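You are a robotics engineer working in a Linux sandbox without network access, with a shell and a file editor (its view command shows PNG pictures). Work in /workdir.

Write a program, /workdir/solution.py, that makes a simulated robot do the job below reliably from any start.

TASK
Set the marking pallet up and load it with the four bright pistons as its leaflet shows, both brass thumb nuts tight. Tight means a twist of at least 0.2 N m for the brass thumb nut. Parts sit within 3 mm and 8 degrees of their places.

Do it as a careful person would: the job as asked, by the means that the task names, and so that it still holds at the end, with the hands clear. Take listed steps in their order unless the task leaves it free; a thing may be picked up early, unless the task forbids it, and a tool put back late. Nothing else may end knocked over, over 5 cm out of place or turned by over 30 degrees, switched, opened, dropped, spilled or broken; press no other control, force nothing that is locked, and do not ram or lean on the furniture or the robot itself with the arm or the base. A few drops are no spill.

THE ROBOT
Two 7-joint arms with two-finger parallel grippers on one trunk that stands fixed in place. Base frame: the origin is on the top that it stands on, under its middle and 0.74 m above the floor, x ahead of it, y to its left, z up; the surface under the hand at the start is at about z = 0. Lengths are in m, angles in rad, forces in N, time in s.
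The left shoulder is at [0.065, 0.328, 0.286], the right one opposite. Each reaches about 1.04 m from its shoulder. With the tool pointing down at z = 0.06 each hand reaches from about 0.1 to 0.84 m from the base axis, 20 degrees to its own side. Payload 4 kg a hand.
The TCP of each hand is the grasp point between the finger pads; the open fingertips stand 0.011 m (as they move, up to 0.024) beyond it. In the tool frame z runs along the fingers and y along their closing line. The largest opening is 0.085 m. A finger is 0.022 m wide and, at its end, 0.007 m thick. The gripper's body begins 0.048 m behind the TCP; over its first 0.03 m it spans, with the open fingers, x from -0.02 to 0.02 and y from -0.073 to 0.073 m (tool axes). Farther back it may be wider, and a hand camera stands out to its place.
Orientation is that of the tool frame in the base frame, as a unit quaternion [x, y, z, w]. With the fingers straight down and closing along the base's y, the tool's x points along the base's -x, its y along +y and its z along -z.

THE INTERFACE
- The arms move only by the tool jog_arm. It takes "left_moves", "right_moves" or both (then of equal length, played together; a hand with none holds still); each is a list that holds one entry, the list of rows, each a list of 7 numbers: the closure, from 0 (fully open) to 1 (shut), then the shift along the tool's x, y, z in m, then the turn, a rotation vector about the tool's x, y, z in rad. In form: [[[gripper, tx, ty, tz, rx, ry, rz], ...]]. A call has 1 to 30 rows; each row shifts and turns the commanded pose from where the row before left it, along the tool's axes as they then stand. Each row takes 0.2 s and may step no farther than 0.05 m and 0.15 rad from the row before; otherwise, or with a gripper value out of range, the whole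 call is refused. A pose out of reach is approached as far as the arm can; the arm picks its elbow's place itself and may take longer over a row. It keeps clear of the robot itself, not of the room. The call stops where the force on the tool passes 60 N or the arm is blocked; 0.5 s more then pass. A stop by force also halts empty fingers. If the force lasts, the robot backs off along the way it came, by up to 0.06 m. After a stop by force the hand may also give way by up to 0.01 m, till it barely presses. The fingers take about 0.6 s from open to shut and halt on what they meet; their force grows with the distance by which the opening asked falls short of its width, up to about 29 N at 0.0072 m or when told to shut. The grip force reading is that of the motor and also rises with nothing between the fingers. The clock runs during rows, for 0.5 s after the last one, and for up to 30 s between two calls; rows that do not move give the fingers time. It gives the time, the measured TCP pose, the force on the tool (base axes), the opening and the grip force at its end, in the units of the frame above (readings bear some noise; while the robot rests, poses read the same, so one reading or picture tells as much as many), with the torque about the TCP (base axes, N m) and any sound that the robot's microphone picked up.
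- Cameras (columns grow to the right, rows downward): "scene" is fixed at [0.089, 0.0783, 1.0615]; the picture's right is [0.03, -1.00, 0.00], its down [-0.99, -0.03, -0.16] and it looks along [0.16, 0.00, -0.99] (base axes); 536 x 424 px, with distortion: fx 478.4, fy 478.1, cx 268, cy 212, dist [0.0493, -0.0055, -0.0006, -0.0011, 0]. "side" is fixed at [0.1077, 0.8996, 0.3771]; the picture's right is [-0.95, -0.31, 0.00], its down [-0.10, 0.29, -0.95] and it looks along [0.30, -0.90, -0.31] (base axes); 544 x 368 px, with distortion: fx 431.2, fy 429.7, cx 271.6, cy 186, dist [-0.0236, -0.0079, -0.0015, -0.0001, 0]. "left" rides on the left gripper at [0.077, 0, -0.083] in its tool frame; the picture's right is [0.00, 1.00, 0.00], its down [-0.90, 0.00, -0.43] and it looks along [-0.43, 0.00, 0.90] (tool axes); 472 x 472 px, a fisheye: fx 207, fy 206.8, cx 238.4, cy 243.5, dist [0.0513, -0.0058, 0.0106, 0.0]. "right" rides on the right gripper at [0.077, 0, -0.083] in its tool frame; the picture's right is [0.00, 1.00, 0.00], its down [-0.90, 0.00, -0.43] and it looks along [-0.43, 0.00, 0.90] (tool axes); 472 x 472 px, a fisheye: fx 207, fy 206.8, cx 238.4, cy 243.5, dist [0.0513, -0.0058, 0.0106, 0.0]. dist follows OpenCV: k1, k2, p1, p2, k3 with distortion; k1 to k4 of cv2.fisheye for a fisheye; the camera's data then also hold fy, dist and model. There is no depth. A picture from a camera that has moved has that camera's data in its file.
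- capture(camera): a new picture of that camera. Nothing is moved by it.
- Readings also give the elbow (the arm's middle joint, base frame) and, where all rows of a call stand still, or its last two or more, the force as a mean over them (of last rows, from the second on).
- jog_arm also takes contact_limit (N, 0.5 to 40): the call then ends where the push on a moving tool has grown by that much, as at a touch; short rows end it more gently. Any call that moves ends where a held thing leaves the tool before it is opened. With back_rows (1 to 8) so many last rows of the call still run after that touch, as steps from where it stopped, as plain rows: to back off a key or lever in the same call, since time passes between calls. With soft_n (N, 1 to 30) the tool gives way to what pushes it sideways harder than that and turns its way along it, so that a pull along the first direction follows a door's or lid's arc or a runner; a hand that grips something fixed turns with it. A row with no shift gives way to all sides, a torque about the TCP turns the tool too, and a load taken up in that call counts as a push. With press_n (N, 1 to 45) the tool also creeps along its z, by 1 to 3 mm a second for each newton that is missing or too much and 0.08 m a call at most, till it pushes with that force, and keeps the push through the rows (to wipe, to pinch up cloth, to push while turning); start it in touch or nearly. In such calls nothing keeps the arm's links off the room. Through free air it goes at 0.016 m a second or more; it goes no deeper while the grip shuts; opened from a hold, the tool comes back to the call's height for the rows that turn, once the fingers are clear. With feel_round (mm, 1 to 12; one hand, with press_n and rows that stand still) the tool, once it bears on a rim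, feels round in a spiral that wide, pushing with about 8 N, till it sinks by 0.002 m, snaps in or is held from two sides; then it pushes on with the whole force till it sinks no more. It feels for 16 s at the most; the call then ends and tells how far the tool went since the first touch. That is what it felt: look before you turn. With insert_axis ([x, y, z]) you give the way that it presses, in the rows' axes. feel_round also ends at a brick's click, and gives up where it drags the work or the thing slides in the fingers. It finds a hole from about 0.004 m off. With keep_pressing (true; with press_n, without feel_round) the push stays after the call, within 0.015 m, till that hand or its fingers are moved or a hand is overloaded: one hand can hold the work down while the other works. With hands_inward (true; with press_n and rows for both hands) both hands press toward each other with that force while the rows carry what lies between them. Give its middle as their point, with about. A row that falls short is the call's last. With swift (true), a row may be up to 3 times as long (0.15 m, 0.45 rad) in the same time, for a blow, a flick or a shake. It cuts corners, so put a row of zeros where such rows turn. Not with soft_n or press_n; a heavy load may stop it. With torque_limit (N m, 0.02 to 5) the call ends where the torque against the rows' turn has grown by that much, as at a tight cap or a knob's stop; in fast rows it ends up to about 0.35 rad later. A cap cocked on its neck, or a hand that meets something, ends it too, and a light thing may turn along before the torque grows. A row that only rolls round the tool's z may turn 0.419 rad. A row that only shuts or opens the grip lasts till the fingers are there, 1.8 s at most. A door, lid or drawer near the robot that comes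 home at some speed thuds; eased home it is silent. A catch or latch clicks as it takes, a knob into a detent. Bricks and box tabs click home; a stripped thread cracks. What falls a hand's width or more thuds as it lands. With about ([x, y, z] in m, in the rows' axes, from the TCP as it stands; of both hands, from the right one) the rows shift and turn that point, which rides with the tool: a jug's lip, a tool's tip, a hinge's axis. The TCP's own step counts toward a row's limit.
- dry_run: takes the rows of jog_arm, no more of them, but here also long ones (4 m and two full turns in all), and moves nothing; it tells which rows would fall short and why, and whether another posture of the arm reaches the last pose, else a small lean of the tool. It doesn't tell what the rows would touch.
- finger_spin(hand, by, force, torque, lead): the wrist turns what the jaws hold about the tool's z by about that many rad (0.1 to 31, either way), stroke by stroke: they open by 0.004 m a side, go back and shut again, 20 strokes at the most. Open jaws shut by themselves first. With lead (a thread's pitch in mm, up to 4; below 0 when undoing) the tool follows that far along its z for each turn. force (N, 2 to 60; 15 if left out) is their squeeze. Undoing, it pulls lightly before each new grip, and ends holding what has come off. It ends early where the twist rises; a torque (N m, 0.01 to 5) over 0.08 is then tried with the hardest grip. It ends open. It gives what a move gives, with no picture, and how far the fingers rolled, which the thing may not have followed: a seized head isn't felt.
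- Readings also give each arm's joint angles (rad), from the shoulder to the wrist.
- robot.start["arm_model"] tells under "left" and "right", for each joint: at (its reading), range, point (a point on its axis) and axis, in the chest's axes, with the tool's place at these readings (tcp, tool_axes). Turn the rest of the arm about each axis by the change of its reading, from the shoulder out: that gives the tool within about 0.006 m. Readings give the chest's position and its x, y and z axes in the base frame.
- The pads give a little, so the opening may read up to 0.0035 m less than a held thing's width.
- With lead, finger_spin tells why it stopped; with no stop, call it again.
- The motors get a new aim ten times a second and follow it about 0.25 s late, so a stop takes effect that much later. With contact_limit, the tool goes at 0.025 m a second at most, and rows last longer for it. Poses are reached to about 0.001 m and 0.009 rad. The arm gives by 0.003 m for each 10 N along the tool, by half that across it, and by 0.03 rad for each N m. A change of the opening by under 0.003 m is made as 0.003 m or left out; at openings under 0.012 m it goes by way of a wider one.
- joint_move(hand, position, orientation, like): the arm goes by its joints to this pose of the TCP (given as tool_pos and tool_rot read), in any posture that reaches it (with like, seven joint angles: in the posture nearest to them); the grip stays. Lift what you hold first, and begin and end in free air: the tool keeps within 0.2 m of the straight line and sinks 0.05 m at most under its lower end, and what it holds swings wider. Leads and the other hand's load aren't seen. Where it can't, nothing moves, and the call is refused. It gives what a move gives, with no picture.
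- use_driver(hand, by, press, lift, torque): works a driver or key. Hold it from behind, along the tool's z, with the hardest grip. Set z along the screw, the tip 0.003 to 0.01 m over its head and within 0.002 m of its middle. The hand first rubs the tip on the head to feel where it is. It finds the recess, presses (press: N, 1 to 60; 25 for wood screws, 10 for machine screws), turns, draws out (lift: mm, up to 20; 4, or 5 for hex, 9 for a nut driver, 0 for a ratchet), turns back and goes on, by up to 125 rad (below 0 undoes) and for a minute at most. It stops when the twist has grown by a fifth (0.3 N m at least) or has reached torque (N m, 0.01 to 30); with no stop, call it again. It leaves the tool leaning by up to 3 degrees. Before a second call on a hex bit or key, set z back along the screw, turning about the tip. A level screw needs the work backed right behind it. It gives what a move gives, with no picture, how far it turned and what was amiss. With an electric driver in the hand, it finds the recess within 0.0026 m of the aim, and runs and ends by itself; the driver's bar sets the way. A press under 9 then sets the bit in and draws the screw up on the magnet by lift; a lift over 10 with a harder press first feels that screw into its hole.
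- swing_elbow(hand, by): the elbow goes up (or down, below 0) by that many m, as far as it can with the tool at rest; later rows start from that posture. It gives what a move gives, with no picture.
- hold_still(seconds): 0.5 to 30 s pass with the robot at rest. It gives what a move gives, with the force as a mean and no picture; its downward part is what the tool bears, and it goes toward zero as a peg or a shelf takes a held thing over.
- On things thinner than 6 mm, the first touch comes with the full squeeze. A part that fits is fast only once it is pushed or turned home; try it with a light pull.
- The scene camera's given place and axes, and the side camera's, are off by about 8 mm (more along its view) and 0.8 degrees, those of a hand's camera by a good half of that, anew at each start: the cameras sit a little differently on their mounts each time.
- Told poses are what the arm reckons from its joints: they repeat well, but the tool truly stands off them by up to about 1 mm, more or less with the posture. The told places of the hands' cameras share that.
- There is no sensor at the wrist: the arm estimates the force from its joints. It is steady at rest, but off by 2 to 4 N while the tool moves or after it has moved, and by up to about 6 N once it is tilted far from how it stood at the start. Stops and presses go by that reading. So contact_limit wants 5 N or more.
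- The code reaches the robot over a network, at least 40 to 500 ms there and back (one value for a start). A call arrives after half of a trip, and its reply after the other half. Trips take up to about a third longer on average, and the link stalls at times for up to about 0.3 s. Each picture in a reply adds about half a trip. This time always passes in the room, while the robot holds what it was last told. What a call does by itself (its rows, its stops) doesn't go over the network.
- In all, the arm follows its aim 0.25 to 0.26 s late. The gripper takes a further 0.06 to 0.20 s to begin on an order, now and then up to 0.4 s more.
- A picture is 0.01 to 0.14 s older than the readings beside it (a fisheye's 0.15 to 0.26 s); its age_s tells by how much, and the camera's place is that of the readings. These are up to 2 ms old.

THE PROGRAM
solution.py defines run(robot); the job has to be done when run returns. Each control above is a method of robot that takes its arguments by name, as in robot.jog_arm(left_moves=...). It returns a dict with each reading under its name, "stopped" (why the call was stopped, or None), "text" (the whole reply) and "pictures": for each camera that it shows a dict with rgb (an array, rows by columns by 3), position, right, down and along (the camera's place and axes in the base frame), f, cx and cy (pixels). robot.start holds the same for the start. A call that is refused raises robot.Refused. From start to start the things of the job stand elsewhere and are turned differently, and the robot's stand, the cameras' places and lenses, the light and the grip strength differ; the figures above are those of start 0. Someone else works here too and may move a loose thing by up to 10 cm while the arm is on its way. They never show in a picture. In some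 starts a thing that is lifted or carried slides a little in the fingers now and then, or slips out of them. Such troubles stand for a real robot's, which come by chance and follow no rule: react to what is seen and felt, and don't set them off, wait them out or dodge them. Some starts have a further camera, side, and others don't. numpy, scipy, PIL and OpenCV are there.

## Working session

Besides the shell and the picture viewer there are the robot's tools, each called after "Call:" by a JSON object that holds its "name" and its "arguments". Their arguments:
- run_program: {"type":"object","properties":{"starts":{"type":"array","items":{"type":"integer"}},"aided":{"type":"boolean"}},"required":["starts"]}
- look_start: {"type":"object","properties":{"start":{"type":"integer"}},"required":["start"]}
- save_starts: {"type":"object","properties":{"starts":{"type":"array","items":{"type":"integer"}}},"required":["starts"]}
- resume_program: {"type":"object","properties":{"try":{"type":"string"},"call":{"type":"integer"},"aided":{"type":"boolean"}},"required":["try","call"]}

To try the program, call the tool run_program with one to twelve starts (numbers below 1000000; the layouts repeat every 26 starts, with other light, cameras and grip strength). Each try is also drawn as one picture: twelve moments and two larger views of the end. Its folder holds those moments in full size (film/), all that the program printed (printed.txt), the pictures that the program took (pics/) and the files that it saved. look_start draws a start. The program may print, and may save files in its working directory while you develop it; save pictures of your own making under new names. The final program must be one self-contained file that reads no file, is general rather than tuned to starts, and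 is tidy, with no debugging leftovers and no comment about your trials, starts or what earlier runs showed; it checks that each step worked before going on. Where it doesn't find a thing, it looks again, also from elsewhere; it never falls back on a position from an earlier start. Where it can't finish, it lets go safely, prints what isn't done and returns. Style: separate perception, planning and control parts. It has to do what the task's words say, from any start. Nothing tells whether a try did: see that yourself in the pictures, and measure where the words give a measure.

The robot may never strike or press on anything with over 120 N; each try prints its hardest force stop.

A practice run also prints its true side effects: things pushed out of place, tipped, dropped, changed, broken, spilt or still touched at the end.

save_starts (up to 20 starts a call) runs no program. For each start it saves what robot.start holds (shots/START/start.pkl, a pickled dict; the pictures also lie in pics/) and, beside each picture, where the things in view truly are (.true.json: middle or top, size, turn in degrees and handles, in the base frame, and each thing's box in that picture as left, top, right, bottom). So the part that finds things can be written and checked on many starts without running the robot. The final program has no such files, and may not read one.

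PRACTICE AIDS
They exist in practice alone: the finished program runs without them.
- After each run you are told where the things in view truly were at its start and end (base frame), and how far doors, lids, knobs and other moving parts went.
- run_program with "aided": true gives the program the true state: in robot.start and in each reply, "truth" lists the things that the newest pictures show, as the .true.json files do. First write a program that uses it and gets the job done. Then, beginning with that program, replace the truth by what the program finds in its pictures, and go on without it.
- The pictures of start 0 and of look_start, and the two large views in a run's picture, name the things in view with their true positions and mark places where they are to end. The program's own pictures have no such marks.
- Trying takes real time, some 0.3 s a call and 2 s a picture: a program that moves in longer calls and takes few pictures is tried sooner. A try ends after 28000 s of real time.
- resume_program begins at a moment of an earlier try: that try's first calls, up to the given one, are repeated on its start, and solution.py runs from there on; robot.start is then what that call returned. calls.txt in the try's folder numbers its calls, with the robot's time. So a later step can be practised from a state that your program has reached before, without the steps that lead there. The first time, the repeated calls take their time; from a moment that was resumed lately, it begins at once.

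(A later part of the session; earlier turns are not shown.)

```bash
cd /workdir && cat src/60_space* src/65_planner*
```

```text
# ======================================================================================
# Planning: free space, postures and routes
# ======================================================================================

SWIVELS = np.radians([0, -15, 15, -30, 30, -50, 50, -75, 75])
LEVERS = np.array([0.7, 0.7, 0.45, 0.55, 0.25, 0.33, 0.1])
LINK_RADII = np.array([0.066] * 4 + [0.06] * 5 + [0.05] * 2)
RAISED = np.array([0, 0.1, 0, 1.15, 0, 1.75, 0])
ROUTE_MARGIN, SIGHT = 0.014, 0.03


@functools.lru_cache(maxsize=None)
def hand_balls(opening, grain):
    """The hand as balls, from the fingertips back; a fine grain also marks the tips' corners."""
    hand = hand_solid(opening)
    corners = [(x * PAD_WIDTH / 2, y * (opening / 2 + out), fingertip(opening), 0)
               for x in (-1, 1) for y in (-1, 1) for out in (0, 0.007)]
    body = np.vstack([hand.balls(grain), camera_mounts().balls(0.014), corners])
    return body[np.argsort(-body[:, 2])]


def travel(a, b):
    """About how far the arm's farthest points go between two postures."""
    return norm((a - b) * LEVERS)


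class Space:
    """What one arm has to keep clear of, and the postures and routes that do."""

    def __init__(self, chain, solid):
        self.chain, self.solid = chain, solid

    def hand_room(self, tools, body):
        """The clearance of balls that ride on the tool, for each of its poses."""
        room = np.full(tools.shape[:-2], SIGHT)
        for chunk in np.array_split(body, -(-len(body) // 48)):
            points = apply(tools, chunk[:, :3])
            near = self.solid.around(points, chunk[:, 3].max() + SIGHT)
            room = np.minimum(room, (near.distance(points) - chunk[:, 3]).min(axis=-1))
        return room

    def arm_room(self, q, body):
        """The clearance of the links from the room, and of the hand from the upper arm."""
        shoulder, elbow, wrist, tool = (v[..., None, :] if v.shape[-1] == 3 else v for v in self.chain.joints(q))
        back = apply(tool, [-0.17 * Z])
        points = np.concatenate([a + np.array(shares)[:, None] * (b - a) for a, b, shares in (
            (shoulder, elbow, (0.45, 0.63, 0.82, 1)), (elbow, wrist, (0.2, 0.4, 0.6, 0.8, 1)),
            (wrist, back, (0.5, 1)))], axis=-2)
        room = (self.solid.around(points, 0.1).distance(points) - LINK_RADII).min(axis=-1)
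        hand, upper = apply(tool, body[:, :3]) - shoulder, elbow - shoulder
        share = np.clip(np.sum(hand * upper, axis=-1) / self.chain.upper ** 2, 0, 1)
        own = norm(hand - share[..., None] * upper) - body[:, 3] - LINK_RADII[0]
        return np.minimum(room, own.min(axis=-1))

    def room(self, q, body):
        return np.minimum(self.arm_room(q, body), self.hand_room(self.chain.tool(q), body))

    def postures(self, tools, *onward):
        """For each pose the easiest posture and its cost, and those at poses that follow from it."""
        body = hand_balls(0.04, 0.02)
        found = np.zeros((1 + len(onward), len(tools), 7))
        costs = np.full(len(tools), np.inf)
        reach = norm(tools[:, :3, 3] - self.chain.hand * tools[:, :3, 2] - self.chain.shoulder)
        possible = (reach > 0.235) & (reach < self.chain.upper + self.chain.fore - 0.004)
        for swivel in SWIVELS:
            todo = np.nonzero(possible & (costs > swivel ** 2 + 0.25))[0]
            if not len(todo):
                break
            q, good = self.chain.solve(tools[todo], swivel)
            chain = [q]
            for goals in onward:
                there, miss = self.chain.refine(q, goals[todo], 4)
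                good &= (miss < MM) & (np.abs(there - q).max(axis=-1) < 1.0)
                chain.append(there)
            chain = np.array(chain)
            slack = self.chain.slack(chain).min(axis=0)
            room = self.arm_room(chain, body).min(axis=0)
            cost = (swivel ** 2 + np.sum(ramp(slack, 0.25, 0.0) ** 2, axis=-1)
                    + ramp(chain[..., 3].min(axis=0), 0.6, 0.1) + ramp(room, SIGHT, 0.0))
            better = good & (slack.min(axis=-1) > 0.04) & (room > 0.004) & (cost < costs[todo])
            costs[todo[better]], found[:, todo[better]] = cost[better], chain[:, better]
        return costs, *found

    def route(self, start, goal, body):
        """Postures between which straight moves of the joints are free, or None."""
        ends = np.array([start, goal])
        end_room = self.room(ends, body)

        def is_free(q):
            away = np.stack([travel(q, end) for end in ends], axis=-1)
            return self.room(q, body) > np.minimum(ROUTE_MARGIN, (end_room - 2 * MM + 0.05 * away).min(axis=-1))

        nodes, verdicts = ends, {}
        for vias in self.detours(ends):
            vias = vias[(self.chain.slack(vias).min(axis=-1) > 0.05) & is_free(vias)]
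            nodes = np.vstack([nodes, vias[:40]])
            lengths = travel(nodes[:, None], nodes) + 0.05
            for edge, free in verdicts.items():
                lengths[edge] = lengths[edge[::-1]] = lengths[edge] if free else np.inf
            for _ in range(80):
                reached, previous = dijkstra(lengths, indices=1, return_predecessors=True)
                if np.isinf(reached[0]):
                    break
                path = [0]
                while path[-1] != 1:
                    path.append(int(previous[path[-1]]))
                for edge in zip(path, path[1:]):
                    if edge not in verdicts:
                        a, b = nodes[list(edge)]
                        steps = np.linspace(a, b, 3 + int(np.abs(a - b) @ LEVERS / 0.025))
                        verdicts[edge] = verdicts[edge[::-1]] = is_free(steps).all()
                    if not verdicts[edge]:
                        lengths[edge] = lengths[edge[::-1]] = np.inf
                        break
                else:
                    return nodes[path[1:]]
        return None

    def detours(self, ends):
        """Ever wilder postures to pass through: the straight way lifted, then drawn in, then any."""
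        line = np.linspace(*ends, 5)
        tools = self.chain.tool(line)
        yield np.vstack([self.chain.refine(line, shifted(tools, lift * Z))[0] for lift in (0.03, 0.07, 0.13, 0.22)])
        yield np.vstack([line + share * (RAISED - line) * [0, 1, 1, 1, 1, 1, 0] for share in (0.4, 0.7, 1)])
        chance = np.random.default_rng(0)
        for spread in (0.25, 0.5, 0.8, 1.1):
            yield ends[0] + chance.random((120, 1)) * (ends[1] - ends[0]) + chance.normal(0, spread, (120, 7))
# ======================================================================================
# Planning: grasps and viewpoints
# ======================================================================================

YAWS = np.radians(np.arange(0, 360, 15))
PITCHES = (0, 8, 15, 22, 30, 40, 50, 60, 72, 90, 120, 150)
CARRY_HEIGHT, HOVER = 0.12, 0.07
PLAY, LEAST_ROOM = 0.009, 0.0012


def lean_cost(angle):
    return 0.5 * (angle / math.radians(25)) ** 2


def pad_fits(kind, length, width, pitch):
    """Costs and poses, closing along y, in which the pads cover a good part of a face."""
    low, high = np.array(kind.face[1:]) * MM
    across = np.linspace(-1, 1, 9) * min(length / 2, 0.45 * PAD_WIDTH)
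    face, below = (np.stack(np.broadcast_arrays(across[:, None], 0, heights), axis=-1).reshape(-1, 3)
                   for heights in (np.linspace(low, high, 12), low - np.linspace(0.6, 8, 6) * MM))
    tip, matrix, options = fingertip(width), turn(Y, math.radians(pitch)) @ TOOL_DOWN, []
    for aside, depth in itertools.product((0, -3.5, 3.5, -7, 7), np.arange(0, 14, 0.5)):
        grasp = pose((low + high) / 2 * Z - matrix @ [aside * MM, 0, tip - depth * MM], matrix)
        on_face, too_low = ((np.abs(p[:, 0]) < PAD_WIDTH / 2) & (p[:, 2] < tip)
                            for p in (apply(inverse(grasp), points) for points in (face, below)))
        if on_face.mean() > 0.42 and (abs(pitch) >= 90 or not too_low.any()):
            options.append((2.5 * (1 - on_face.mean()) + 0.012 * aside ** 2 - 0.002 * depth, aside, depth, grasp))
    chosen = []
    for option in sorted(options, key=lambda o: o[0]):
        if all(option[1] != other[1] or abs(option[2] - other[2]) > 1.9 for other in chosen):
            chosen.append(option)
    return [(cost, grasp) for cost, _, _, grasp in chosen]


@functools.lru_cache(maxsize=None)
def grasps_of(kind):
    """Costs and poses of the tool in a part's axes; a flat handle can also be held by its ends."""
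    length, own, found = kind.face[0] * MM, Space(None, kind.model.solid), []
    sides = [(0.0, length, kind.width, 0.0)] + [(np.pi / 2, kind.width, length, 3.0)] * (length > 0)
    for (yaw, along, width, extra), pitch in itertools.product(sides, {s * p for p in PITCHES for s in (-1, 1)}):
        for cost, grasp in pad_fits(kind, along, width, pitch):
            grasp = flat_pose(0, 0, 0, yaw) @ grasp
            if own.hand_room(grasp, hand_balls(width + PLAY, 0)) > LEAST_ROOM:
                found.append((cost + extra, grasp))
    return found


def approaches(part):
    """Turns of a grasp about the part's axis, skews that the fingers take out as they shut, and costs."""
    kind, frame = part.kind, part.frame
    yaws, rolls = YAWS if kind.is_round else YAWS[::12], [0.0]
    if kind.is_round and 0.2 < tilt_of(frame) < 2.9:
        yaws = yaws + math.atan2(frame[2, 1], frame[2, 0])
    elif not kind.symmetry:
        yaws = yaws - yaw_of(frame)
    elif kind.leans and kind.falls and apply(frame, kind.model.hull)[:, 2].min() < 5 * MM:
        rolls = np.radians([0, -7, 7, -14, 14])
    yaws, rolls = (v.ravel() for v in np.meshgrid(yaws, rolls))
    pivot = pose(np.mean(kind.face[1:]) * MM * Z)
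    bore_hidden = np.abs(np.cos(yaws)) * (kind.is_round and kind.symmetry > 0)
    return (pose(matrix=turn(Z, yaws)), pivot @ pose(matrix=turn(X, rolls)) @ inverse(pivot),
            1.5 * bore_hidden + 50 * rolls ** 2)


def squared(kind, hold):
    """How a part sits in the tool's axes once the pads have turned and centred it."""
    across = hold[1, :3] * ([1, 1, 0] if kind.is_round else Y if abs(hold[1, 1]) > 0.7 else X)
    centre = apply(hold, np.mean(kind.face[1:]) * MM * Z)
    return shifted(turned(hold, swing(hold[:3, :3] @ unit(across), Y), centre), -centre[1] * Y)


def aversion(tools, shunned):
    """The cost of poses that are much like some that did not work."""
    costs = np.zeros(len(tools))
    for tool in shunned:
        alike = np.sum(tools[:, :3, :3] * tool[:3, :3], axis=(1, 2)) > 1 + 2 * math.cos(0.4)
        costs += 5.0 * (alike & (norm(tools[:, :3, 3] - tool[:3, 3]) < 0.02))
    return costs


def least_lift(kind):
    return max(kind.entry + 0.008, 0.03)


def carry_lift(kind, frame):
    """How far a part in this pose has to rise to be carried."""
    return max(CARRY_HEIGHT - apply(frame, kind.model.hull)[:, 2].min(), 0.04)


@dataclass
class Target:
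    """Poses that all put a part at one of its places, or on the bench with the cost of going on from there."""

    frames: np.ndarray
    goal: np.ndarray = None
    cost: float = 0.0

    def tools(self, kind, holds):
        """The tool's poses for each hold; where a round part's turn doesn't matter, it isn't heeded."""
        if kind.is_round and (self.goal is None or not kind.symmetry):
            holds = holds @ pose(matrix=turn(Z, -np.arctan2(holds[:, 1, 0], holds[:, 1, 1])))
        return self.frames @ inverse(holds)[:, None]


def place_target(kind, pallet, goal):
    yaws = np.arange(kind.symmetry) * 2 * np.pi / kind.symmetry if kind.symmetry else YAWS
    return Target(pallet @ goal @ pose(matrix=turn(Z, yaws)), goal)


def bench_targets(kind, spots, lying):
    """The different ways of putting a part at some spots of the bench, upright or on its side."""
    tipped = turn(Y if kind.is_round else X, lying * np.pi / 2)
    if kind.is_round and not lying:
        ways = [turn(Z, YAWS)]
    else:
        twins = turn(Z, YAWS[::12] if kind.symmetry != 1 else YAWS[:1])
        ways = [turn(Z, yaw) @ tipped @ twins for yaw in YAWS[:24 if lying else 24 // kind.symmetry:3]]
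    height = -(kind.model.hull @ tipped[2]).min()
    return [Target(pose(spot + height * Z - turns @ kind.model.middle * [1, 1, 0], turns))
            for spot in spots for turns in ways]


@dataclass
class Station:
    """A pose of the tool at a part, the posture from which it gets there, and the part in the tool's axes."""

    tool: np.ndarray
    entry: np.ndarray
    cost: float
    target: Target
    hold: np.ndarray


class Planner:
    """Chooses how one arm takes, puts and views things."""

    def __init__(self, chain, solid, posture):
        self.space, self.posture = Space(chain, solid), posture

    def stations(self, width, tools, entries, *onward):
        """Costs of working at these poses, and the postures at their entries."""
        costs, postures = np.full(len(tools), np.inf), np.zeros((len(tools), 7))
        body, leans = hand_balls(width + PLAY, 0), np.pi - tilt_of(tools)
        todo = np.nonzero((apply(tools, body[body[:, 3] > 0.01, :3])[..., 2].min(axis=-1) > 0.01) & (leans < 1.4))[0]
        room = self.space.hand_room(tools[todo], body) if len(todo) else np.zeros(0)
        todo, room = todo[room > LEAST_ROOM], room[room > LEAST_ROOM]
        if len(todo):
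            cost, _, postures[todo], *_ = self.space.postures(*(poses[todo] for poses in (tools, entries, *onward)))
            todo, room, cost = (values[np.isfinite(cost)] for values in (todo, room, cost))
        if len(todo):
            ends = np.array([poses[todo] for poses in (entries, *onward)])
            free = self.space.hand_room(ends, hand_balls(width + PLAY, 0.012)).min(axis=0)
            for share in (0.15, 0.35, 0.65):
                room = np.minimum(room, self.space.hand_room(ends + (1 - share) * (tools[todo] - ends), body).min(axis=0))
            cost += lean_cost(leans[todo]) + ramp(room, 0.008, 0) + ramp(free, SIGHT, 0)
            costs[todo] = np.where((free > 0) & (room > LEAST_ROOM), cost, np.inf)
        return costs, postures

    def drops(self, kind, holds, targets):
        """For each hold and each pose of some targets: the cost, the tool's pose, the entry and the target."""
        tools = np.concatenate([target.tools(kind, holds) for target in targets], axis=1)
        owners = [target for target in targets for _ in target.frames]
        lifts = np.concatenate([[carry_lift(kind, t.frames[0]) * Z] * len(t.frames) for t in targets])
        costs, postures = self.stations(kind.width_in(holds[0]), tools.reshape(-1, 4, 4),
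                                        shifted(tools, lifts).reshape(-1, 4, 4))
        costs = costs.reshape(tools.shape[:2]) + [target.cost for target in owners]
        return costs, tools, postures.reshape(*costs.shape, 7), owners

    def placing(self, kind, hold, targets, shunned=()):
        """The best way to put a part, held in this pose of the tool's axes, at one of some targets."""
        (costs,), (tools,), (postures,), owners = self.drops(kind, hold[None], targets)
        costs += 0.5 * travel(postures, self.posture) + aversion(tools, shunned)
        i = np.argmin(costs)
        return Station(tools[i], postures[i], costs[i], owners[i], hold) if np.isfinite(costs[i]) else None

    def grasps_for(self, kind, targets):
        """Some of the best grasps of each pitch with which a part can be put at one of its places."""
        spins = pose(matrix=turn(Z, YAWS[:1] if not kind.symmetry else YAWS[:12] if kind.is_round else YAWS[::12]))
        found = {}
        for cost, grasp in sorted(grasps_of(kind), key=lambda option: option[0]):
            alike = found.setdefault(tuple(grasp[:3, 2].round(2)), [])
            if len(alike) < 2 and np.isfinite(self.drops(kind, inverse(spins @ grasp), targets)[0]).any():
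                alike.append((cost, grasp))
        return sum(found.values(), [])

    def picking(self, part, targets, grasps, shunned=(), limit=np.inf):
        """The best way to take a part so that it can then be put at one of some targets."""
        kind, best = part.kind, None
        spins, skews, extra = approaches(part)
        tilts = tilt_of(np.array([part.frame] + [target.frames[0] for target in targets]))
        options = []
        for cost, grasp in grasps:
            leaning = lean_cost(np.pi - tilt_of(grasp) - tilts)
            options.append((cost + leaning[0] + leaning[1:] + [t.cost + 0.3 for t in targets], cost, grasp))
        for least, grasp_cost, grasp in sorted(options, key=lambda option: option[0].min()):
            hopeful = [target for target, cost in zip(targets, least) if cost < limit]
            if not hopeful:
                continue
            tools = part.frame @ skews @ spins @ grasp
            costs, postures = self.stations(kind.width_in(inverse(grasp)), tools, tools @ pose(-HOVER * Z),
                                            shifted(tools, least_lift(kind) * Z))
            costs += grasp_cost + extra + 0.3 * travel(postures, self.posture) + 3 * tools[:, 2, 1] ** 2
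            costs += aversion(tools, shunned)
            usable = [i for i in np.argsort(costs)[:48 // len(hopeful[0].frames)] if costs[i] < limit]
            if usable:
                holds = inverse(spins[usable] @ grasp)
                totals, _, ends, owners = self.drops(kind, holds, hopeful)
                totals += costs[usable, None] + 0.3 * travel(postures[usable, None], ends)
                i, j = np.unravel_index(np.argmin(totals), totals.shape)
                if totals[i, j] < limit:
                    limit = totals[i, j]
                    best = Station(tools[usable[i]], postures[usable[i]], limit, owners[j], holds[i])
        return best

    def spinning(self, seat):
        """The best pose from which to spin a nut down to its seat: the most upright one."""
        rim, grasp = np.mean(NUT.face[1:]) * MM * Z, min(grasps_of(NUT), key=lambda o: o[0] - tilt_of(o[1]))[1]
        for lean in np.radians([0, 2, 4, 6, 8, 11]):
            leans = turn(Z, YAWS[::3]) @ turn(X, lean) @ turn(Z, -YAWS[::3]) if lean else np.eye(3)[None]
            tools = (seat @ pose(rim) @ pose(matrix=leans[:, None] @ turn(Z, YAWS[::2])) @ pose(-rim) @ grasp).reshape(-1, 4, 4)
            costs, postures = self.stations(NUT.width, tools, shifted(tools, 0.05 * Z))
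            costs += 20 * lean + travel(postures, self.posture)
            if np.isfinite(costs.min()):
                i = np.argmin(costs)
                return Station(tools[i], postures[i], costs[i], None, inverse(tools[i]) @ seat)
        return None

    def widest_opening(self, width, tool):
        """How far the fingers can be opened round a part without meeting its neighbours."""
        for play in (0.026, 0.02, 0.014):
            if self.space.hand_room(tool, hand_balls(width + play, 0)) > 0.004:
                return width + play
        return width + PLAY

    def vantage(self, point, distance, yaw=None, pitch=0.0, bearing=(0.0, 0.0)):
        """A posture that shows a point, near a wished yaw and pitch of the tool and at a bearing in its x and y."""
        yaws, pitches, scales = (v.ravel() for v in np.meshgrid(
            YAWS, np.radians([0, -15, 15, -30, 30, -45, 45]), [1, 1.3]))
        matrices = turn(Z, yaws) @ turn(Y, pitches) @ TOOL_DOWN
        eyes = point - matrices @ unit([*np.tan(bearing), 1]) * (distance * scales)[:, None]
        tools = pose(eyes - matrices @ HAND_CAMERA, matrices)
        wishes = 6 * (pitches - pitch) ** 2 + 3 * (scales - 1) + (0 if yaw is None else 2 * wrap(yaws - yaw) ** 2)
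        wishes += 20 * np.maximum(0, self.space.chain.shoulder[0] + 0.08 - tools[:, 0, 3])
        wishes[self.space.hand_room(tools, hand_balls(FULL_OPENING, 0.014)) < ROUTE_MARGIN] = np.inf
        order = [i for i in np.argsort(wishes) if np.isfinite(wishes[i])
                 and self.space.solid.entry(eyes[i], point) > 1 - 0.07 / distance]
        for chunk in np.array_split(order, len(order) // 48 + 1):
            if len(chunk):
                costs, postures = self.space.postures(tools[chunk])
                costs += wishes[chunk] + 0.8 * travel(postures, self.posture)
                if np.isfinite(costs.min()):
                    return postures[np.argmin(costs)]
        return None


def rest_posture(chain, solid):
    """A posture that holds an arm high and out to its own side."""
    bearings = math.copysign(1, chain.shoulder[1]) * np.radians([50, 35, 65, 20, 0])
    postures = (RAISED + [(bearing, lean, 0, 0, 0, 0, 0) for lean in (0, 0.2) for bearing in bearings]) * chain.sense
    room = Space(chain, solid).room(postures, hand_balls(FULL_OPENING, 0.014))
    return postures[np.argmax(np.minimum(room, 0.025))]


def spare_spots(scene, part, chains, stand):
    """Free places on the bench, within easy reach, where a part can be stood to be gripped anew."""
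    cells = scene.ground.bare_spots()
    things = scene.obstacles(part)[1:]
    room = np.minimum(things.distance(cells + 0.01 * Z), things.distance(cells + 0.1 * Z) - 0.03)
    reach = np.min([np.abs(norm((cells - chain.shoulder)[:, :2]) - 0.45) for chain in chains], axis=0)
    girth = norm(part.kind.model.hull[:, :2]).max()
    costs = 40 * np.maximum(0, girth + 0.045 - room) + 30 * reach ** 2 + norm(cells - scene.pallet[:3, 3])
    costs += 8 * np.maximum(0, 0.25 - stand.distance(cells + 0.05 * Z))
    costs[room < girth + 0.008] = np.inf
    spots = []
    while len(spots) < 4 and np.isfinite(costs.min(initial=np.inf)):
        cell = cells[np.argmin(costs)]
        spots.append(cell)
        costs[norm(cells - cell) < 0.1] = np.inf
    return spots
```

```bash
cd /workdir && cat src/70_arm* src/75_scout*
```

```text
# ======================================================================================
# Control: the arms
# ======================================================================================

LEG = 1.1


class Trouble(Exception):
    """A step did not go as planned; it may go better when tried again."""


class Arm:
    """One arm's readings and moves, and what it holds."""

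    def __init__(self, rig, side, start):
        self.rig, self.side = rig, side
        self.chain = Chain(start["arm_model"][side], start["chest position"])
        self.read(start)
        self.aim, self.closure = self.tool, 0.0
        self.mount = self.rest = self.kind = self.hold = None

    def read(self, reply):
        turn_now = Rotation.from_quat(reply[self.side + "_tool_rot"]).as_matrix()
        self.tool = pose(reply[self.side + "_tool_pos"], turn_now)
        self.posture = np.array(reply[self.side + "_joint angles"], float)
        self.force = np.array(reply[self.side + "_ft_force"], float)
        self.torque = np.array(reply[self.side + "_torque"], float)
        self.opening = float(reply[self.side + "_opening"])

    def solid(self, posture=None):
        if posture is None:
            return arm_solid(self.chain, self.posture) + (hand_solid(self.opening) + camera_mounts()).moved(self.tool)
        hand = hand_solid(FULL_OPENING) + camera_mounts()
        return arm_solid(self.chain, posture) + hand.moved(self.chain.tool(posture))

    def facing(self, point):
        """The yaw that points from this arm's base to a point."""
        return math.atan2(*(point - self.chain.shoulder)[1::-1])

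    def load(self):
        return self.kind.model.solid.moved(self.hold) if self.kind else Solid()

    def balls(self):
        return np.vstack([hand_balls(round(self.opening, 3), 0.012), self.load().balls(0.008)])

    def has_lost_load(self):
        width = self.kind.width_in(self.hold) if self.kind else 0.0
        return self.opening < min(width - 0.004, 0.6 * width + 0.01)

    def play(self, rows, **options):
        """Plays rows of shifts and turns; gives why they were stopped, if they were."""
        for first in range(0, len(rows), 30):
            moves = [[[self.closure, *map(float, row)] for row in rows[first:first + 30]]]
            reply = self.rig.call("jog_arm", **{self.side + "_moves": moves}, **options)
            if reply["stopped"] or "commanded pose" in reply["text"] or "press_n" in options:
                self.aim = self.tool
                return reply["stopped"] or "the pose was not reached"
        return None

    def jog(self, goal, step=0.03, spin=0.12, pause=0, **options):
        """Goes straight to a pose; gives why it was stopped, if it was."""
        distance, angle = gap(self.aim, goal)
        way = between(self.aim, goal, np.linspace(0, 1, 2 + int(max(distance / step, angle / spin))))
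        rows = [(*move[:3, 3], *rotvec(move[:3, :3])) for move in inverse(way[:-1]) @ way[1:]]
        start, self.aim = self.aim, goal
        stopped = self.play(rows + [np.zeros(6)] * pause, **options)
        if stopped and "row's line" in stopped and distance > MM:
            self.aim = between(start, goal, (self.tool - start)[:3, 3] @ (goal - start)[:3, 3] / distance ** 2)
        return stopped

    def rise(self, height, **options):
        stopped = self.jog(shifted(self.aim, height * Z), **options)
        if height > 0.02 and gap(self.aim, self.tool)[0] > 1.4 * MM:
            self.aim = self.tool
        return stopped

    def set_opening(self, opening):
        self.closure = float(np.clip(1 - opening / FULL_OPENING, 0, 1))
        self.play([np.zeros(6)])

    def follow(self, route):
        """Goes by the joints from posture to posture; tells whether it got there."""
        for posture in route:
            legs = 1 + int(np.abs(posture - self.posture)[:6].max() / LEG)
            for leg in np.linspace(self.posture, posture, legs + 1)[1:]:
                tool = self.chain.tool(leg)
                try:
                    reply = self.rig.call(
                        "joint_move", hand=self.side, position=tool[:3, 3].tolist(), like=leg.tolist(),
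                        orientation=Rotation.from_matrix(tool[:3, :3]).as_quat().tolist())
                except Trouble:
                    return False
                self.aim = self.tool if reply["stopped"] else tool
                elbows = self.chain.joints(np.array([leg, self.posture]))[1]
                if reply["stopped"] or norm(elbows[0] - elbows[1]) > 0.07:
                    return False
        return True

    def feel_for_hole(self, force, radius):
        """Presses the held part straight down and feels round till it sinks."""
        self.play([np.zeros(6)] * 2, press_n=force, feel_round=radius / MM, insert_axis=(-self.tool[2, :3]).tolist())

    def spin(self, angle, torque, pitch):
        """Screws what lies between the fingers on; tells whether it came to a stop."""
        reply = self.rig.call("finger_spin", hand=self.side, by=angle, force=15, torque=torque, lead=pitch)
        self.aim, self.closure = self.tool, 1 - self.opening / FULL_OPENING
        return "twist" in reply["text"]

    def make_room_to_roll(self, angle):
        """Rolls the open hand back if its last joint is too near its limit to roll on by an angle."""
        if self.posture[6] + angle > self.chain.high[6] - 0.1:
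            self.jog(self.aim @ flat_pose(0, 0, 0, -angle))


class Rig:
    """The robot: passes calls on, keeps the arms' readings and takes pictures."""

    def __init__(self, robot):
        self.robot = robot
        self.arms = [Arm(self, side, robot.start) for side in ("left", "right")]
        self.stand = stand_solid([arm.chain for arm in self.arms])

    def call(self, name, **arguments):
        try:
            reply = getattr(self.robot, name)(**arguments)
        except self.robot.Refused as refusal:
            raise Trouble(f"the robot refused {name}: {refusal}") from refusal
        for arm in self.arms:
            arm.read(reply)
        return reply

    def other(self, arm):
        return next(other for other in self.arms if other is not arm)

    def view(self, picture):
        body = self.stand + joined(arm.solid() for arm in self.arms)
        return View(picture, body[body.distances(np.array(picture["position"], float)) > 0.012])

    def capture(self, camera):
        return self.view(self.robot.capture(camera=camera)["pictures"][camera])

    def look(self, arm):
        view = self.capture(arm.side)
        if arm.mount is not None:
            view.frame, view.trust = view.told @ arm.mount, 1
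        return view
# ======================================================================================
# Control: getting about and looking
# ======================================================================================

CALIBRATION_VIEWS = ((0.36, 0, 0, (0, 0)), (0.25, -70, 0, (0, 22)), (0.19, -150, 0, (-12, 0)),
                     (0.25, 0, -15, (10, 0)), (0.25, 70, 0, (0, -22)))
PLAIN_BORE = 0.6


class Scout:
    """Takes the arms through free space, and keeps the scene up to date from their cameras."""

    def __init__(self, robot):
        self.rig, self.scene = Rig(robot), Scene()
        self.cameras = list(robot.start["pictures"])
        self.first_views = [self.rig.view(picture) for picture in robot.start["pictures"].values()]
        self.arm = None

    def planner(self, arm, but=None):
        other = self.rig.other(arm)
        solid = self.scene.obstacles(but) + self.rig.stand + other.solid(other.rest)
        return Planner(arm.chain, solid, arm.posture)

    def reach(self, arm, posture):
        """Takes an arm to a posture by a free route; tells whether it got there."""
        for _ in range(3):
            solid = self.scene.obstacles() + self.rig.stand + self.rig.other(arm).solid()
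            route = Space(arm.chain, solid).route(arm.posture, posture, arm.balls())
            if route is not None and arm.follow(route):
                return True
            self.check_load(arm)
            if arm.tool[2, 3] < 2 * CARRY_HEIGHT:
                arm.rise(0.03, step=0.005, contact_limit=12)
            elif route is None:
                break
        return False

    def go(self, arm, posture):
        if not self.reach(arm, posture):
            raise Trouble("found no way for the arm")
        self.check_load(arm)

    def check_load(self, arm):
        if arm.has_lost_load():
            kind, arm.kind = arm.kind, None
            self.scene.expect_change(arm.tool[:3, 3], kind)
            raise Trouble(f"the {kind.name} slipped out of the fingers")

    def park(self, arm):
        if travel(arm.posture, arm.rest) > 0.1:
            self.go(arm, arm.rest)

    def employ(self, arm):
        """Clears the way for one arm, and measures its camera if that is still to do."""
        self.park(self.rig.other(arm))
        if arm.mount is None:
            self.calibrate(arm)
        self.arm = arm

    def view_from(self, arm, point, distance, **wishes):
        """A picture of a point, or None if the arm can't get where it would show it."""
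        posture = self.planner(arm).vantage(point, distance, **wishes)
        if posture is None or not self.reach(arm, posture):
            return None
        arm.set_opening(FULL_OPENING)
        return self.rig.look(arm)

    def look_at(self, point, distance, focus=None, **wishes):
        view = self.view_from(self.arm, point, distance, **wishes)
        if view:
            self.scene.update(view, focus if focus and self.scene.in_sight(view, focus) else None)

    def find_bore(self, piston):
        """Looks at a standing piston from the sides till its pin bore has shown plainly."""
        for yaw in self.arm.facing(piston.middle) + np.radians([-45, 45, 0, 90]):
            if piston.bore < PLAIN_BORE and piston in self.scene.parts and not piston.fallen:
                self.look_at(piston.middle, 0.2, piston, yaw=yaw, bearing=np.radians([-20, 45]))

    def pallet_views(self, arm, layout, offset=0.0):
        """Pictures of the pallet from distances, yaws, pitches and bearings; yaw 0 faces away from the arm."""
        centre = self.scene.pallet[:3, 3]
        views = [self.view_from(arm, centre, distance, yaw=arm.facing(centre) + offset + math.radians(yaw),
                                pitch=math.radians(pitch), bearing=np.radians(bearing))
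                 for distance, yaw, pitch, bearing in layout]
        return [view for view in views if view]

    def calibrate(self, arm):
        """Measures a hand's camera on the pallet, and the pallet with it."""
        scene = self.scene
        for offset in (0.0, 0.5, -0.5):
            views = self.pallet_views(arm, CALIBRATION_VIEWS, offset)
            if len(views) < 3:
                continue
            pallet = scene.pallet if scene.views else levelled(find_pallet(views[0]).frame)
            mount, fit = calibrate([(view, view.blockers + scene.solids()) for view in views], pallet)
            if fit.support > 0.7:
                break
        else:
            raise Trouble(f"the {arm.side} hand's camera could not be measured")
        arm.mount = mount
        scene.set_pallet(fit.frame)
        for view in views:
            view.trust = 1
        if not scene.views:
            scene.read_layout(self.first_views + views)
        for view in views:
            scene.update(view)

    def find_layout(self):
        """Finds the pallet; where the arms may hide it, they are drawn up and aside for another look."""
        self.scene.read_layout(self.first_views)
        for _ in range(2):
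            if self.scene.pallet is None:
                for arm in self.rig.arms:
                    arm.jog(shifted(arm.aim, [0, math.copysign(0.1, arm.chain.shoulder[1]), 0.04]), contact_limit=12)
                self.first_views = [self.rig.capture(camera) for camera in self.cameras]
                self.scene.read_layout(self.first_views)
        if self.scene.pallet is None:
            raise Trouble("found no pallet")

    def survey(self):
        """Finds the pallet, the kit board and all the parts."""
        scene = self.scene
        self.find_layout()
        for arm in self.rig.arms:
            arm.rest = rest_posture(arm.chain, scene.obstacles() + self.rig.stand)
        self.employ(min(self.rig.arms, key=lambda arm: -arm.chain.shoulder[1] * scene.middle()[1]))
        if scene.kit is not None:
            for along in (0.1, -0.06):
                self.look_at(scene.kit[:3, 3] + along * X, 0.26)
        self.search(STEPS, scene.middle())

    def search(self, kinds, near):
        """Follows hints and looks over the bench, from a point outward, till none of some kinds is missing."""
        scene, spots, checked = self.scene, self.scene.ground.spots, []
        wanted = (scene.obstacles()[1:].distance(spots + 0.03 * Z) > 0) & (self.rig.stand.distance(spots) > 0.01)
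        wanted &= (spots[..., 1] < scene.bench_end) & (spots[..., 1] > scene.bench_end - 0.9)
        while missing := [kind for kind in kinds if scene.missing(kind)]:
            hints = [hint for hint in scene.hints(missing, near) if all(norm(hint[0] - p) > 0.04 for p in checked)]
            if hints:
                point, part = hints[0]
                checked.append(point)
                self.look_at(point, 0.17, part)
            elif (spot := scene.ground.next_search(wanted, near)) is not None:
                self.look_at(spot, 0.27)
            else:
                return

    def inspect(self):
        """Looks at the pallet from two sides, and checks that what was seated still is."""
        views = self.pallet_views(self.arm, ((0.24, -60, 0, (0, 0)), (0.24, 100, 0, (0, 0))))
        for view in views:
            self.scene.follow_pallet(view)
        self.scene.check_seated(views)
        for view in views:
            self.scene.update(view)
```

```bash
cd /workdir && cat src/80_handler* src/90_job*
```

```text
# ======================================================================================
# Control: taking and putting parts
# ======================================================================================

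REGRASP, ARM_CHANGE, AWKWARD = 2.0, 3.0, 8.0


class Handler:
    """Takes parts and puts them down, and checks each move by sight and by feel."""

    def __init__(self, scout):
        self.scout, self.rig, self.scene = scout, scout.rig, scout.scene
        self.shunned = []

    # ---- where a part can go ----

    def place_targets(self, part):
        """The open places for a part on which no other part lies."""
        kind, strays = part.kind, joined(other.solid for other in self.scene.strays() if other is not part)
        targets = [place_target(kind, self.scene.pallet, goal) for goal in self.scene.open_goals(kind)]
        return [t for t in targets if strays.distance(apply(t.frames[0], kind.model.hull)).min() > 0]

    def bench_targets(self, part):
        """Ways of putting a part down on the bench; on its side only if it doesn't stand upright now."""
        kind, spots = part.kind, spare_spots(self.scene, part, [arm.chain for arm in self.rig.arms], self.rig.stand)
        may_lie = 90 in kind.falls and part.fallen
        return bench_targets(kind, spots, False) + bench_targets(kind, spots if may_lie else [], True)

    def stopovers(self, part, places_open):
        """Bench targets from which a part can go on to its place; for a fallen one any will do in the end."""
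        kind, targets = part.kind, self.bench_targets(part)
        for target in targets:
            target.cost = 30 + 10 * tilt_of(target.frames[0]) if part.fallen else np.inf
        for arm in self.rig.arms:
            planner, extra = self.scout.planner(arm, part), REGRASP + ARM_CHANGE * (arm is not self.scout.arm)
            grasps = planner.grasps_for(kind, places_open)
            for target in targets:
                standing = Part(kind, target.frames[0], STEADY)
                station = planner.picking(standing, places_open, grasps, limit=target.cost - extra)
                target.cost = station.cost + extra if station else target.cost
        return [target for target in targets if np.isfinite(target.cost)]

    def best_way(self, part, targets, best=None):
        """The cost, arm and grasp that bring a part to one of some targets, unless a better way is known."""
        for arm in sorted(self.rig.arms, key=lambda arm: arm is not self.scout.arm) if targets else ():
            extra = ARM_CHANGE * (arm is not self.scout.arm)
            station = self.scout.planner(arm, part).picking(
                part, targets, grasps_of(part.kind), self.shunned, best[0] - extra if best else np.inf)
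            best = (station.cost + extra, arm, station, targets) if station else best
        return best

    def choose(self, part):
        """How to take a part: to its place if that can well be done, else to where it can be gripped anew."""
        places_open = self.place_targets(part)
        way = self.best_way(part, places_open)
        if places_open and (not way or way[0] > AWKWARD):
            way = self.best_way(part, self.stopovers(part, places_open), way)
        if not way:
            self.scout.look_at(part.middle, 0.17, part)
            self.scene.expect_change(self.scene.pallet[:3, 3], part.kind)
            raise Trouble(f"found no way to bring the {part.kind.name} to its place")
        return way[1:]

    # ---- taking ----

    def track(self, arm, part, planned, station, enough=np.inf):
        """Looks at a part again, and gives the station's pose moved along with it."""
        kind = planned.kind
        self.scene.update(self.rig.look(arm), part, enough)
        if part.goal is not None:
            raise Trouble(f"the {kind.name} is in its place already")
        distance, angle = kind.mismatch(part.frame, planned.frame)
        if part not in self.scene.parts or part.kind is not kind or distance > 0.007 or angle > 0.3:
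            self.scene.expect_change(planned.middle, kind)
            raise Trouble(f"the {kind.name} is not where it was seen")
        return kind.twin(part.frame, planned.frame, kind.is_round) @ inverse(planned.frame) @ station.tool

    def grip(self, arm, part, planned, station, tool):
        """Brings the fingers round a part and shuts them."""
        kind = part.kind
        stopped = arm.jog(tool, step=0.005, pause=1, contact_limit=9)
        if stopped and gap(arm.tool, tool)[0] > 0.003:
            raise Trouble(f"the fingers met something on their way to the {kind.name}")
        tool = self.track(arm, part, planned, station, FAIR)
        if gap(tool, arm.aim)[0] > MM or gap(tool, arm.aim)[1] > 0.03:
            arm.jog(tool, step=0.003, contact_limit=9)
        hold = squared(kind, inverse(arm.tool) @ part.frame)
        arm.set_opening(0)
        if abs(arm.opening - kind.width_in(hold)) > 0.004:
            self.scene.expect_change(part.middle, kind)
            part.since = self.scene.epoch
            arm.set_opening(max(arm.opening, kind.width_in(hold)) + PLAY)
            raise Trouble(f"the fingers did not shut on the {kind.name}")
        self.scene.parts.remove(part)
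        arm.kind, arm.hold = kind, hold

    def take(self, part):
        """Takes a part and lifts it; gives the targets at which it can be put."""
        planned = copy.copy(part)
        arm, station, targets = self.choose(part)
        self.scout.employ(arm)
        self.shunned.append(station.tool)
        self.scout.go(arm, station.entry)
        arm.set_opening(self.scout.planner(arm, part).widest_opening(part.kind.width_in(station.hold), station.tool))
        tool = self.track(arm, part, planned, station)
        if not part.trusted:
            raise Trouble(f"what was taken for a {part.kind.name} does not look like one from near")
        hover = tool @ pose(-HOVER * Z)
        arm.jog(hover)
        try:
            self.grip(arm, part, planned, station, tool)
        except Trouble:
            arm.jog(hover)
            raise
        self.shunned.clear()
        lift = max(least_lift(arm.kind), carry_lift(arm.kind, part.frame))
        if arm.chain.refine(arm.posture, shifted(arm.aim, (lift + 0.02) * Z), 8)[1] > MM:
            lift = least_lift(arm.kind)
        arm.rise(lift, step=0.015)
        self.scout.check_load(arm)
        return targets

    # ---- putting ----

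    def measure_hold(self, arm):
        """Looks at the held part and the pallet in one picture."""
        self.scout.check_load(arm)
        view = self.rig.look(arm)
        fit = self.scene.find_held(view, arm.kind, arm.tool, arm.hold)
        if fit.support > 0.4:
            arm.hold = fit.frame
        view.blockers += arm.load().moved(arm.tool).grown(MM)
        self.scene.follow_pallet(view)
        return view

    def seat_pose(self, arm, station):
        """The tool's pose that has the held part at its target."""
        frame = station.tool @ station.hold
        if station.target.goal is not None:
            frame = arm.kind.twin(self.scene.pallet @ station.target.goal, frame)
        return frame @ inverse(arm.hold)

    def lower(self, arm, seat, slack):
        """Lets the held part down, feeling for the way in where it catches; tells whether it got near enough."""
        for attempt in range(3):
            if attempt:
                arm.feel_for_hole(10, 0.003)
            arm.rise(seat[2, 3] - 0.002 - arm.aim[2, 3], step=0.003, contact_limit=8)
            self.scout.check_load(arm)
            if arm.tool[2, 3] - seat[2, 3] < slack:
                return True
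        return False

    def swing_tab(self, arm, seat, offset):
        """Dips the held pin into a tab that lies off the pallet's hole, and draws it over that hole."""
        arm.jog(shifted(seat, offset + (PIN.entry + 0.002) * Z))
        if not self.lower(arm, seat, PIN.entry - TAB_HEIGHT * MM / 2):
            return False
        if arm.tool[2, 3] - seat[2, 3] > 0.005:
            arm.jog(shifted(arm.aim, MM * Z - offset), step=0.003)
        return True

    def insert(self, arm, station):
        """Lines the held part up over its target by sight and lets it down; tells whether it got there."""
        kind, goal = arm.kind, station.target.goal
        entry = 0.0 if goal is None else kind.entry
        seat = self.seat_pose(arm, station)
        arm.jog(shifted(seat, (arm.aim[2, 3] - seat[2, 3]) * Z))
        arm.jog(shifted(seat, (entry + 0.007) * Z), step=0.005, pause=1, contact_limit=12)
        view = self.measure_hold(arm)
        seat = self.seat_pose(arm, station)
        if gap(arm.tool, shifted(seat, (entry + 0.007) * Z))[0] > 0.012:
            return False
        if goal is None:
            return self.lower(arm, shifted(seat, -0.004 * Z), np.inf)
        if kind is PIN:
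            self.scene.follow_tab(view, goal)
        if kind is PIN and norm(offset := self.scene.tab_offset(goal)) > 0.8 * MM:
            if not self.swing_tab(arm, seat, offset):
                return False
        else:
            arm.jog(shifted(seat, (entry + 0.002) * Z))
        return self.lower(arm, shifted(seat, kind.proud * Z), 0.0025 if kind in PISTONS else 0.005)

    def bring(self, arm, targets):
        """Carries the held part to one of some targets; gives the station if it's ready to be let go there."""
        shunned = []
        for _ in range(4):
            station = self.scout.planner(arm).placing(arm.kind, arm.hold, targets, shunned) if targets else None
            if station is None:
                break
            if not self.scout.reach(arm, station.entry):
                shunned.append(station.tool)
                continue
            arm.play([np.zeros(6)])
            self.measure_hold(arm)
            seat = self.seat_pose(arm, station)
            targets = [t if t.goal is None else place_target(arm.kind, self.scene.pallet, t.goal) for t in targets]
            if gap(seat, station.tool)[0] > 0.02 or gap(seat, station.tool)[1] > 0.2:
                continue
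            height = arm.aim[2, 3]
            if self.insert(arm, station):
                return station
            arm.rise(max(0.0, height - arm.aim[2, 3]), step=0.012)
        return None

    def draw_back(self, arm, width):
        """Opens the fingers, lifts them clear and gives a picture of what they held."""
        arm.set_opening(max(arm.opening, width + PLAY))
        arm.rise(0.05, step=0.012, pause=1)
        return self.rig.look(arm)

    def let_go(self, arm, station):
        """Releases the held part, and looks whether it stays where it was put."""
        scene, kind, goal, frame = self.scene, arm.kind, station.target.goal, arm.tool @ arm.hold
        if goal is not None:
            frame = shifted(kind.twin(scene.pallet @ goal, frame, kind.symmetry == 1), kind.proud * Z)
        arm.kind = None
        view = self.draw_back(arm, kind.width_in(arm.hold))
        part = scene.find_seated(view, kind, frame)
        scene.parts.append(part)
        if kind is PIN and goal is not None:
            scene.follow_tab(view, goal)
        scene.claim_goal(part, DOUBTFUL)
        if part.goal is not None or part.score > SURE and scene.stud_under(part) is not None:
            scene.follow_pallet(view)
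        else:
            scene.expect_change(frame[:3, 3], kind)
            scene.update(view, part)
        arm.rise(max(0.0, arm.chain.tool(station.entry)[2, 3] - arm.aim[2, 3]))

    def put(self, targets):
        """Puts the held part at one of some targets, or failing that on the bench."""
        arm = self.scout.arm
        station = self.bring(arm, targets)
        if station is None:
            self.put_aside(arm)
        else:
            self.let_go(arm, station)

    def put_aside(self, arm):
        """Puts the held part on a free spot of the bench, or failing that right where it is."""
        station = self.bring(arm, self.bench_targets(Part(arm.kind, arm.tool @ arm.hold, LEANING)))
        if station is None:
            arm.rise(-apply(arm.tool, arm.balls()[:, :3])[:, 2].min(), step=0.004, contact_limit=8)
            station = Station(arm.tool, arm.posture, 0.0, Target(None), arm.hold)
        self.let_go(arm, station)

    # ---- the thumb nuts ----

    def felt_twist(self, arm):
        """Turns a nut a little with the hardest grip; its twist is what the wrist loses on letting go."""
        arm.set_opening(0)
        arm.jog(arm.aim @ flat_pose(0, 0, 0, 0.1))
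        gripped = arm.torque[2]
        arm.set_opening(NUT.width + PLAY)
        return gripped - arm.torque[2]

    def screw_down(self, arm, tool):
        """Spins a nut down its stud and tightens it; tells whether it is felt to be tight.

        A leaning hand wanders off the nut as it spins, so it is set back on it more often.
        """
        stint = 15.0 if np.pi - tilt_of(tool) < 0.02 else 5.0
        for spun in np.arange(0, 80, stint):
            height = max(NUT.proud - spun / (2 * np.pi) * THREAD_PITCH * MM, MM)
            aim = shifted(tool @ flat_pose(0, 0, 0, yaw_of(inverse(tool) @ arm.aim)), height * Z)
            arm.set_opening(NUT.width + 2 * PLAY)
            if arm.jog(aim, step=0.005, contact_limit=9) and gap(arm.tool, aim)[0] > 0.004:
                return False
            if arm.spin(stint, 1.6 * TIGHT, THREAD_PITCH):
                arm.make_room_to_roll(0.9)
                twists = []
                while len(twists) < 8 and max(twists, default=0) < 1.25 * TIGHT:
                    twists.append(self.felt_twist(arm))
                if max(twists) > TIGHT:
                    return True
        return False

    def tighten(self, nut):
        """Tightens a nut that sits on its stud; it counts once it is felt to be tight and seen to be down."""
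        scene, seat = self.scene, self.scene.pallet @ self.scene.stud_under(nut)
        ways = [(arm, self.scout.planner(arm, nut).spinning(seat)) for arm in self.rig.arms]
        arm, station = min(((arm, station) for arm, station in ways if station), default=(None, None),
                           key=lambda way: way[1].cost + ARM_CHANGE * (way[0] is not self.scout.arm))
        if station is None:
            raise Trouble("found no way to turn the thumb nut")
        self.scout.employ(arm)
        self.scout.go(arm, station.entry)
        tight = self.screw_down(arm, station.tool)
        view = self.draw_back(arm, NUT.width + PLAY)
        seen = scene.find_seated(view, NUT, seat, nut)
        if tight:
            scene.claim_goal(seen)
        if seen.goal is None:
            scene.expect_change(seat[:3, 3], NUT)
            scene.update(view, nut)
            raise Trouble("a thumb nut is not tight yet")
        vars(nut).update(vars(seen))
# ======================================================================================
# Control: the job
# ======================================================================================


class Job:
    """Works through the leaflet's steps in their order."""

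    def __init__(self, robot):
        self.scout = Scout(robot)
        self.handler, self.scene = Handler(self.scout), self.scout.scene
        self.inspected = None

    def find(self, kind):
        """The loose parts of a kind, the surest first; looks round where something may have changed."""
        scene, scout = self.scene, self.scout
        changed, scene.changed = scene.changed, None
        if changed is not None and norm(changed[:2] - scene.pallet[:2, 3]) < 0.2:
            scout.inspect()
        if scene.missing(kind):
            scene.ground.searched[:] = False
            if changed is not None:
                scout.look_at(changed, 0.22)
            scout.search([kind], scene.middle() if changed is None else changed)
        parts = [part for part in scene.loose(kind) if part.trusted or part.score > LIKELY and not part.fallen]
        return sorted(parts, key=lambda part: (not part.trusted, part not in scene.strays(), -part.score))

    def advance(self, kind):
        """Brings one more part of a kind to its place, or nearer to it."""
        parts = self.find(kind)
        if self.scene.next_kind() is not kind:
            return
        if not parts:
            raise Trouble(f"found no {kind.name}")
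        part = parts[0]
        if kind in PISTONS:
            self.scout.find_bore(part)
        if self.scene.stud_under(part) is not None:
            self.handler.tighten(part)
        elif part in self.scene.loose(kind):
            self.handler.put(self.handler.take(part))

    def work(self):
        """Each step gets some spare tries; all is inspected before the mask hides it."""
        tries = {kind: 8 + 2 * len(kind.goals) for kind in STEPS}
        while (kind := self.scene.next_kind()) and tries[kind]:
            tries[kind] -= 1
            try:
                if kind is MASK and not self.inspected:
                    self.inspected = True
                    self.scout.inspect()
                else:
                    self.advance(kind)
            except Trouble as trouble:
                print(trouble)
                self.free_hands()

    def free_hands(self):
        for arm in self.scout.rig.arms:
            if arm.kind:
                with contextlib.suppress(Trouble):
                    self.handler.put_aside(arm)

    def finish(self):
        """Lets go, takes the hands away and reports."""
        self.free_hands()
        for arm in self.scout.rig.arms:
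            if arm.rest is not None:
                with contextlib.suppress(Trouble):
                    self.scout.park(arm)
        undone = [f"{len(goals)} x {kind.name}" for kind in STEPS if (goals := self.scene.open_goals(kind))]
        print("Not done: " + ", ".join(undone) if undone else "The pallet is set up and loaded; both nuts are tight.")


def run(robot):
    job = Job(robot)
    try:
        job.scout.survey()
        job.work()
    except Trouble as trouble:
        print(trouble)
    job.finish()
```

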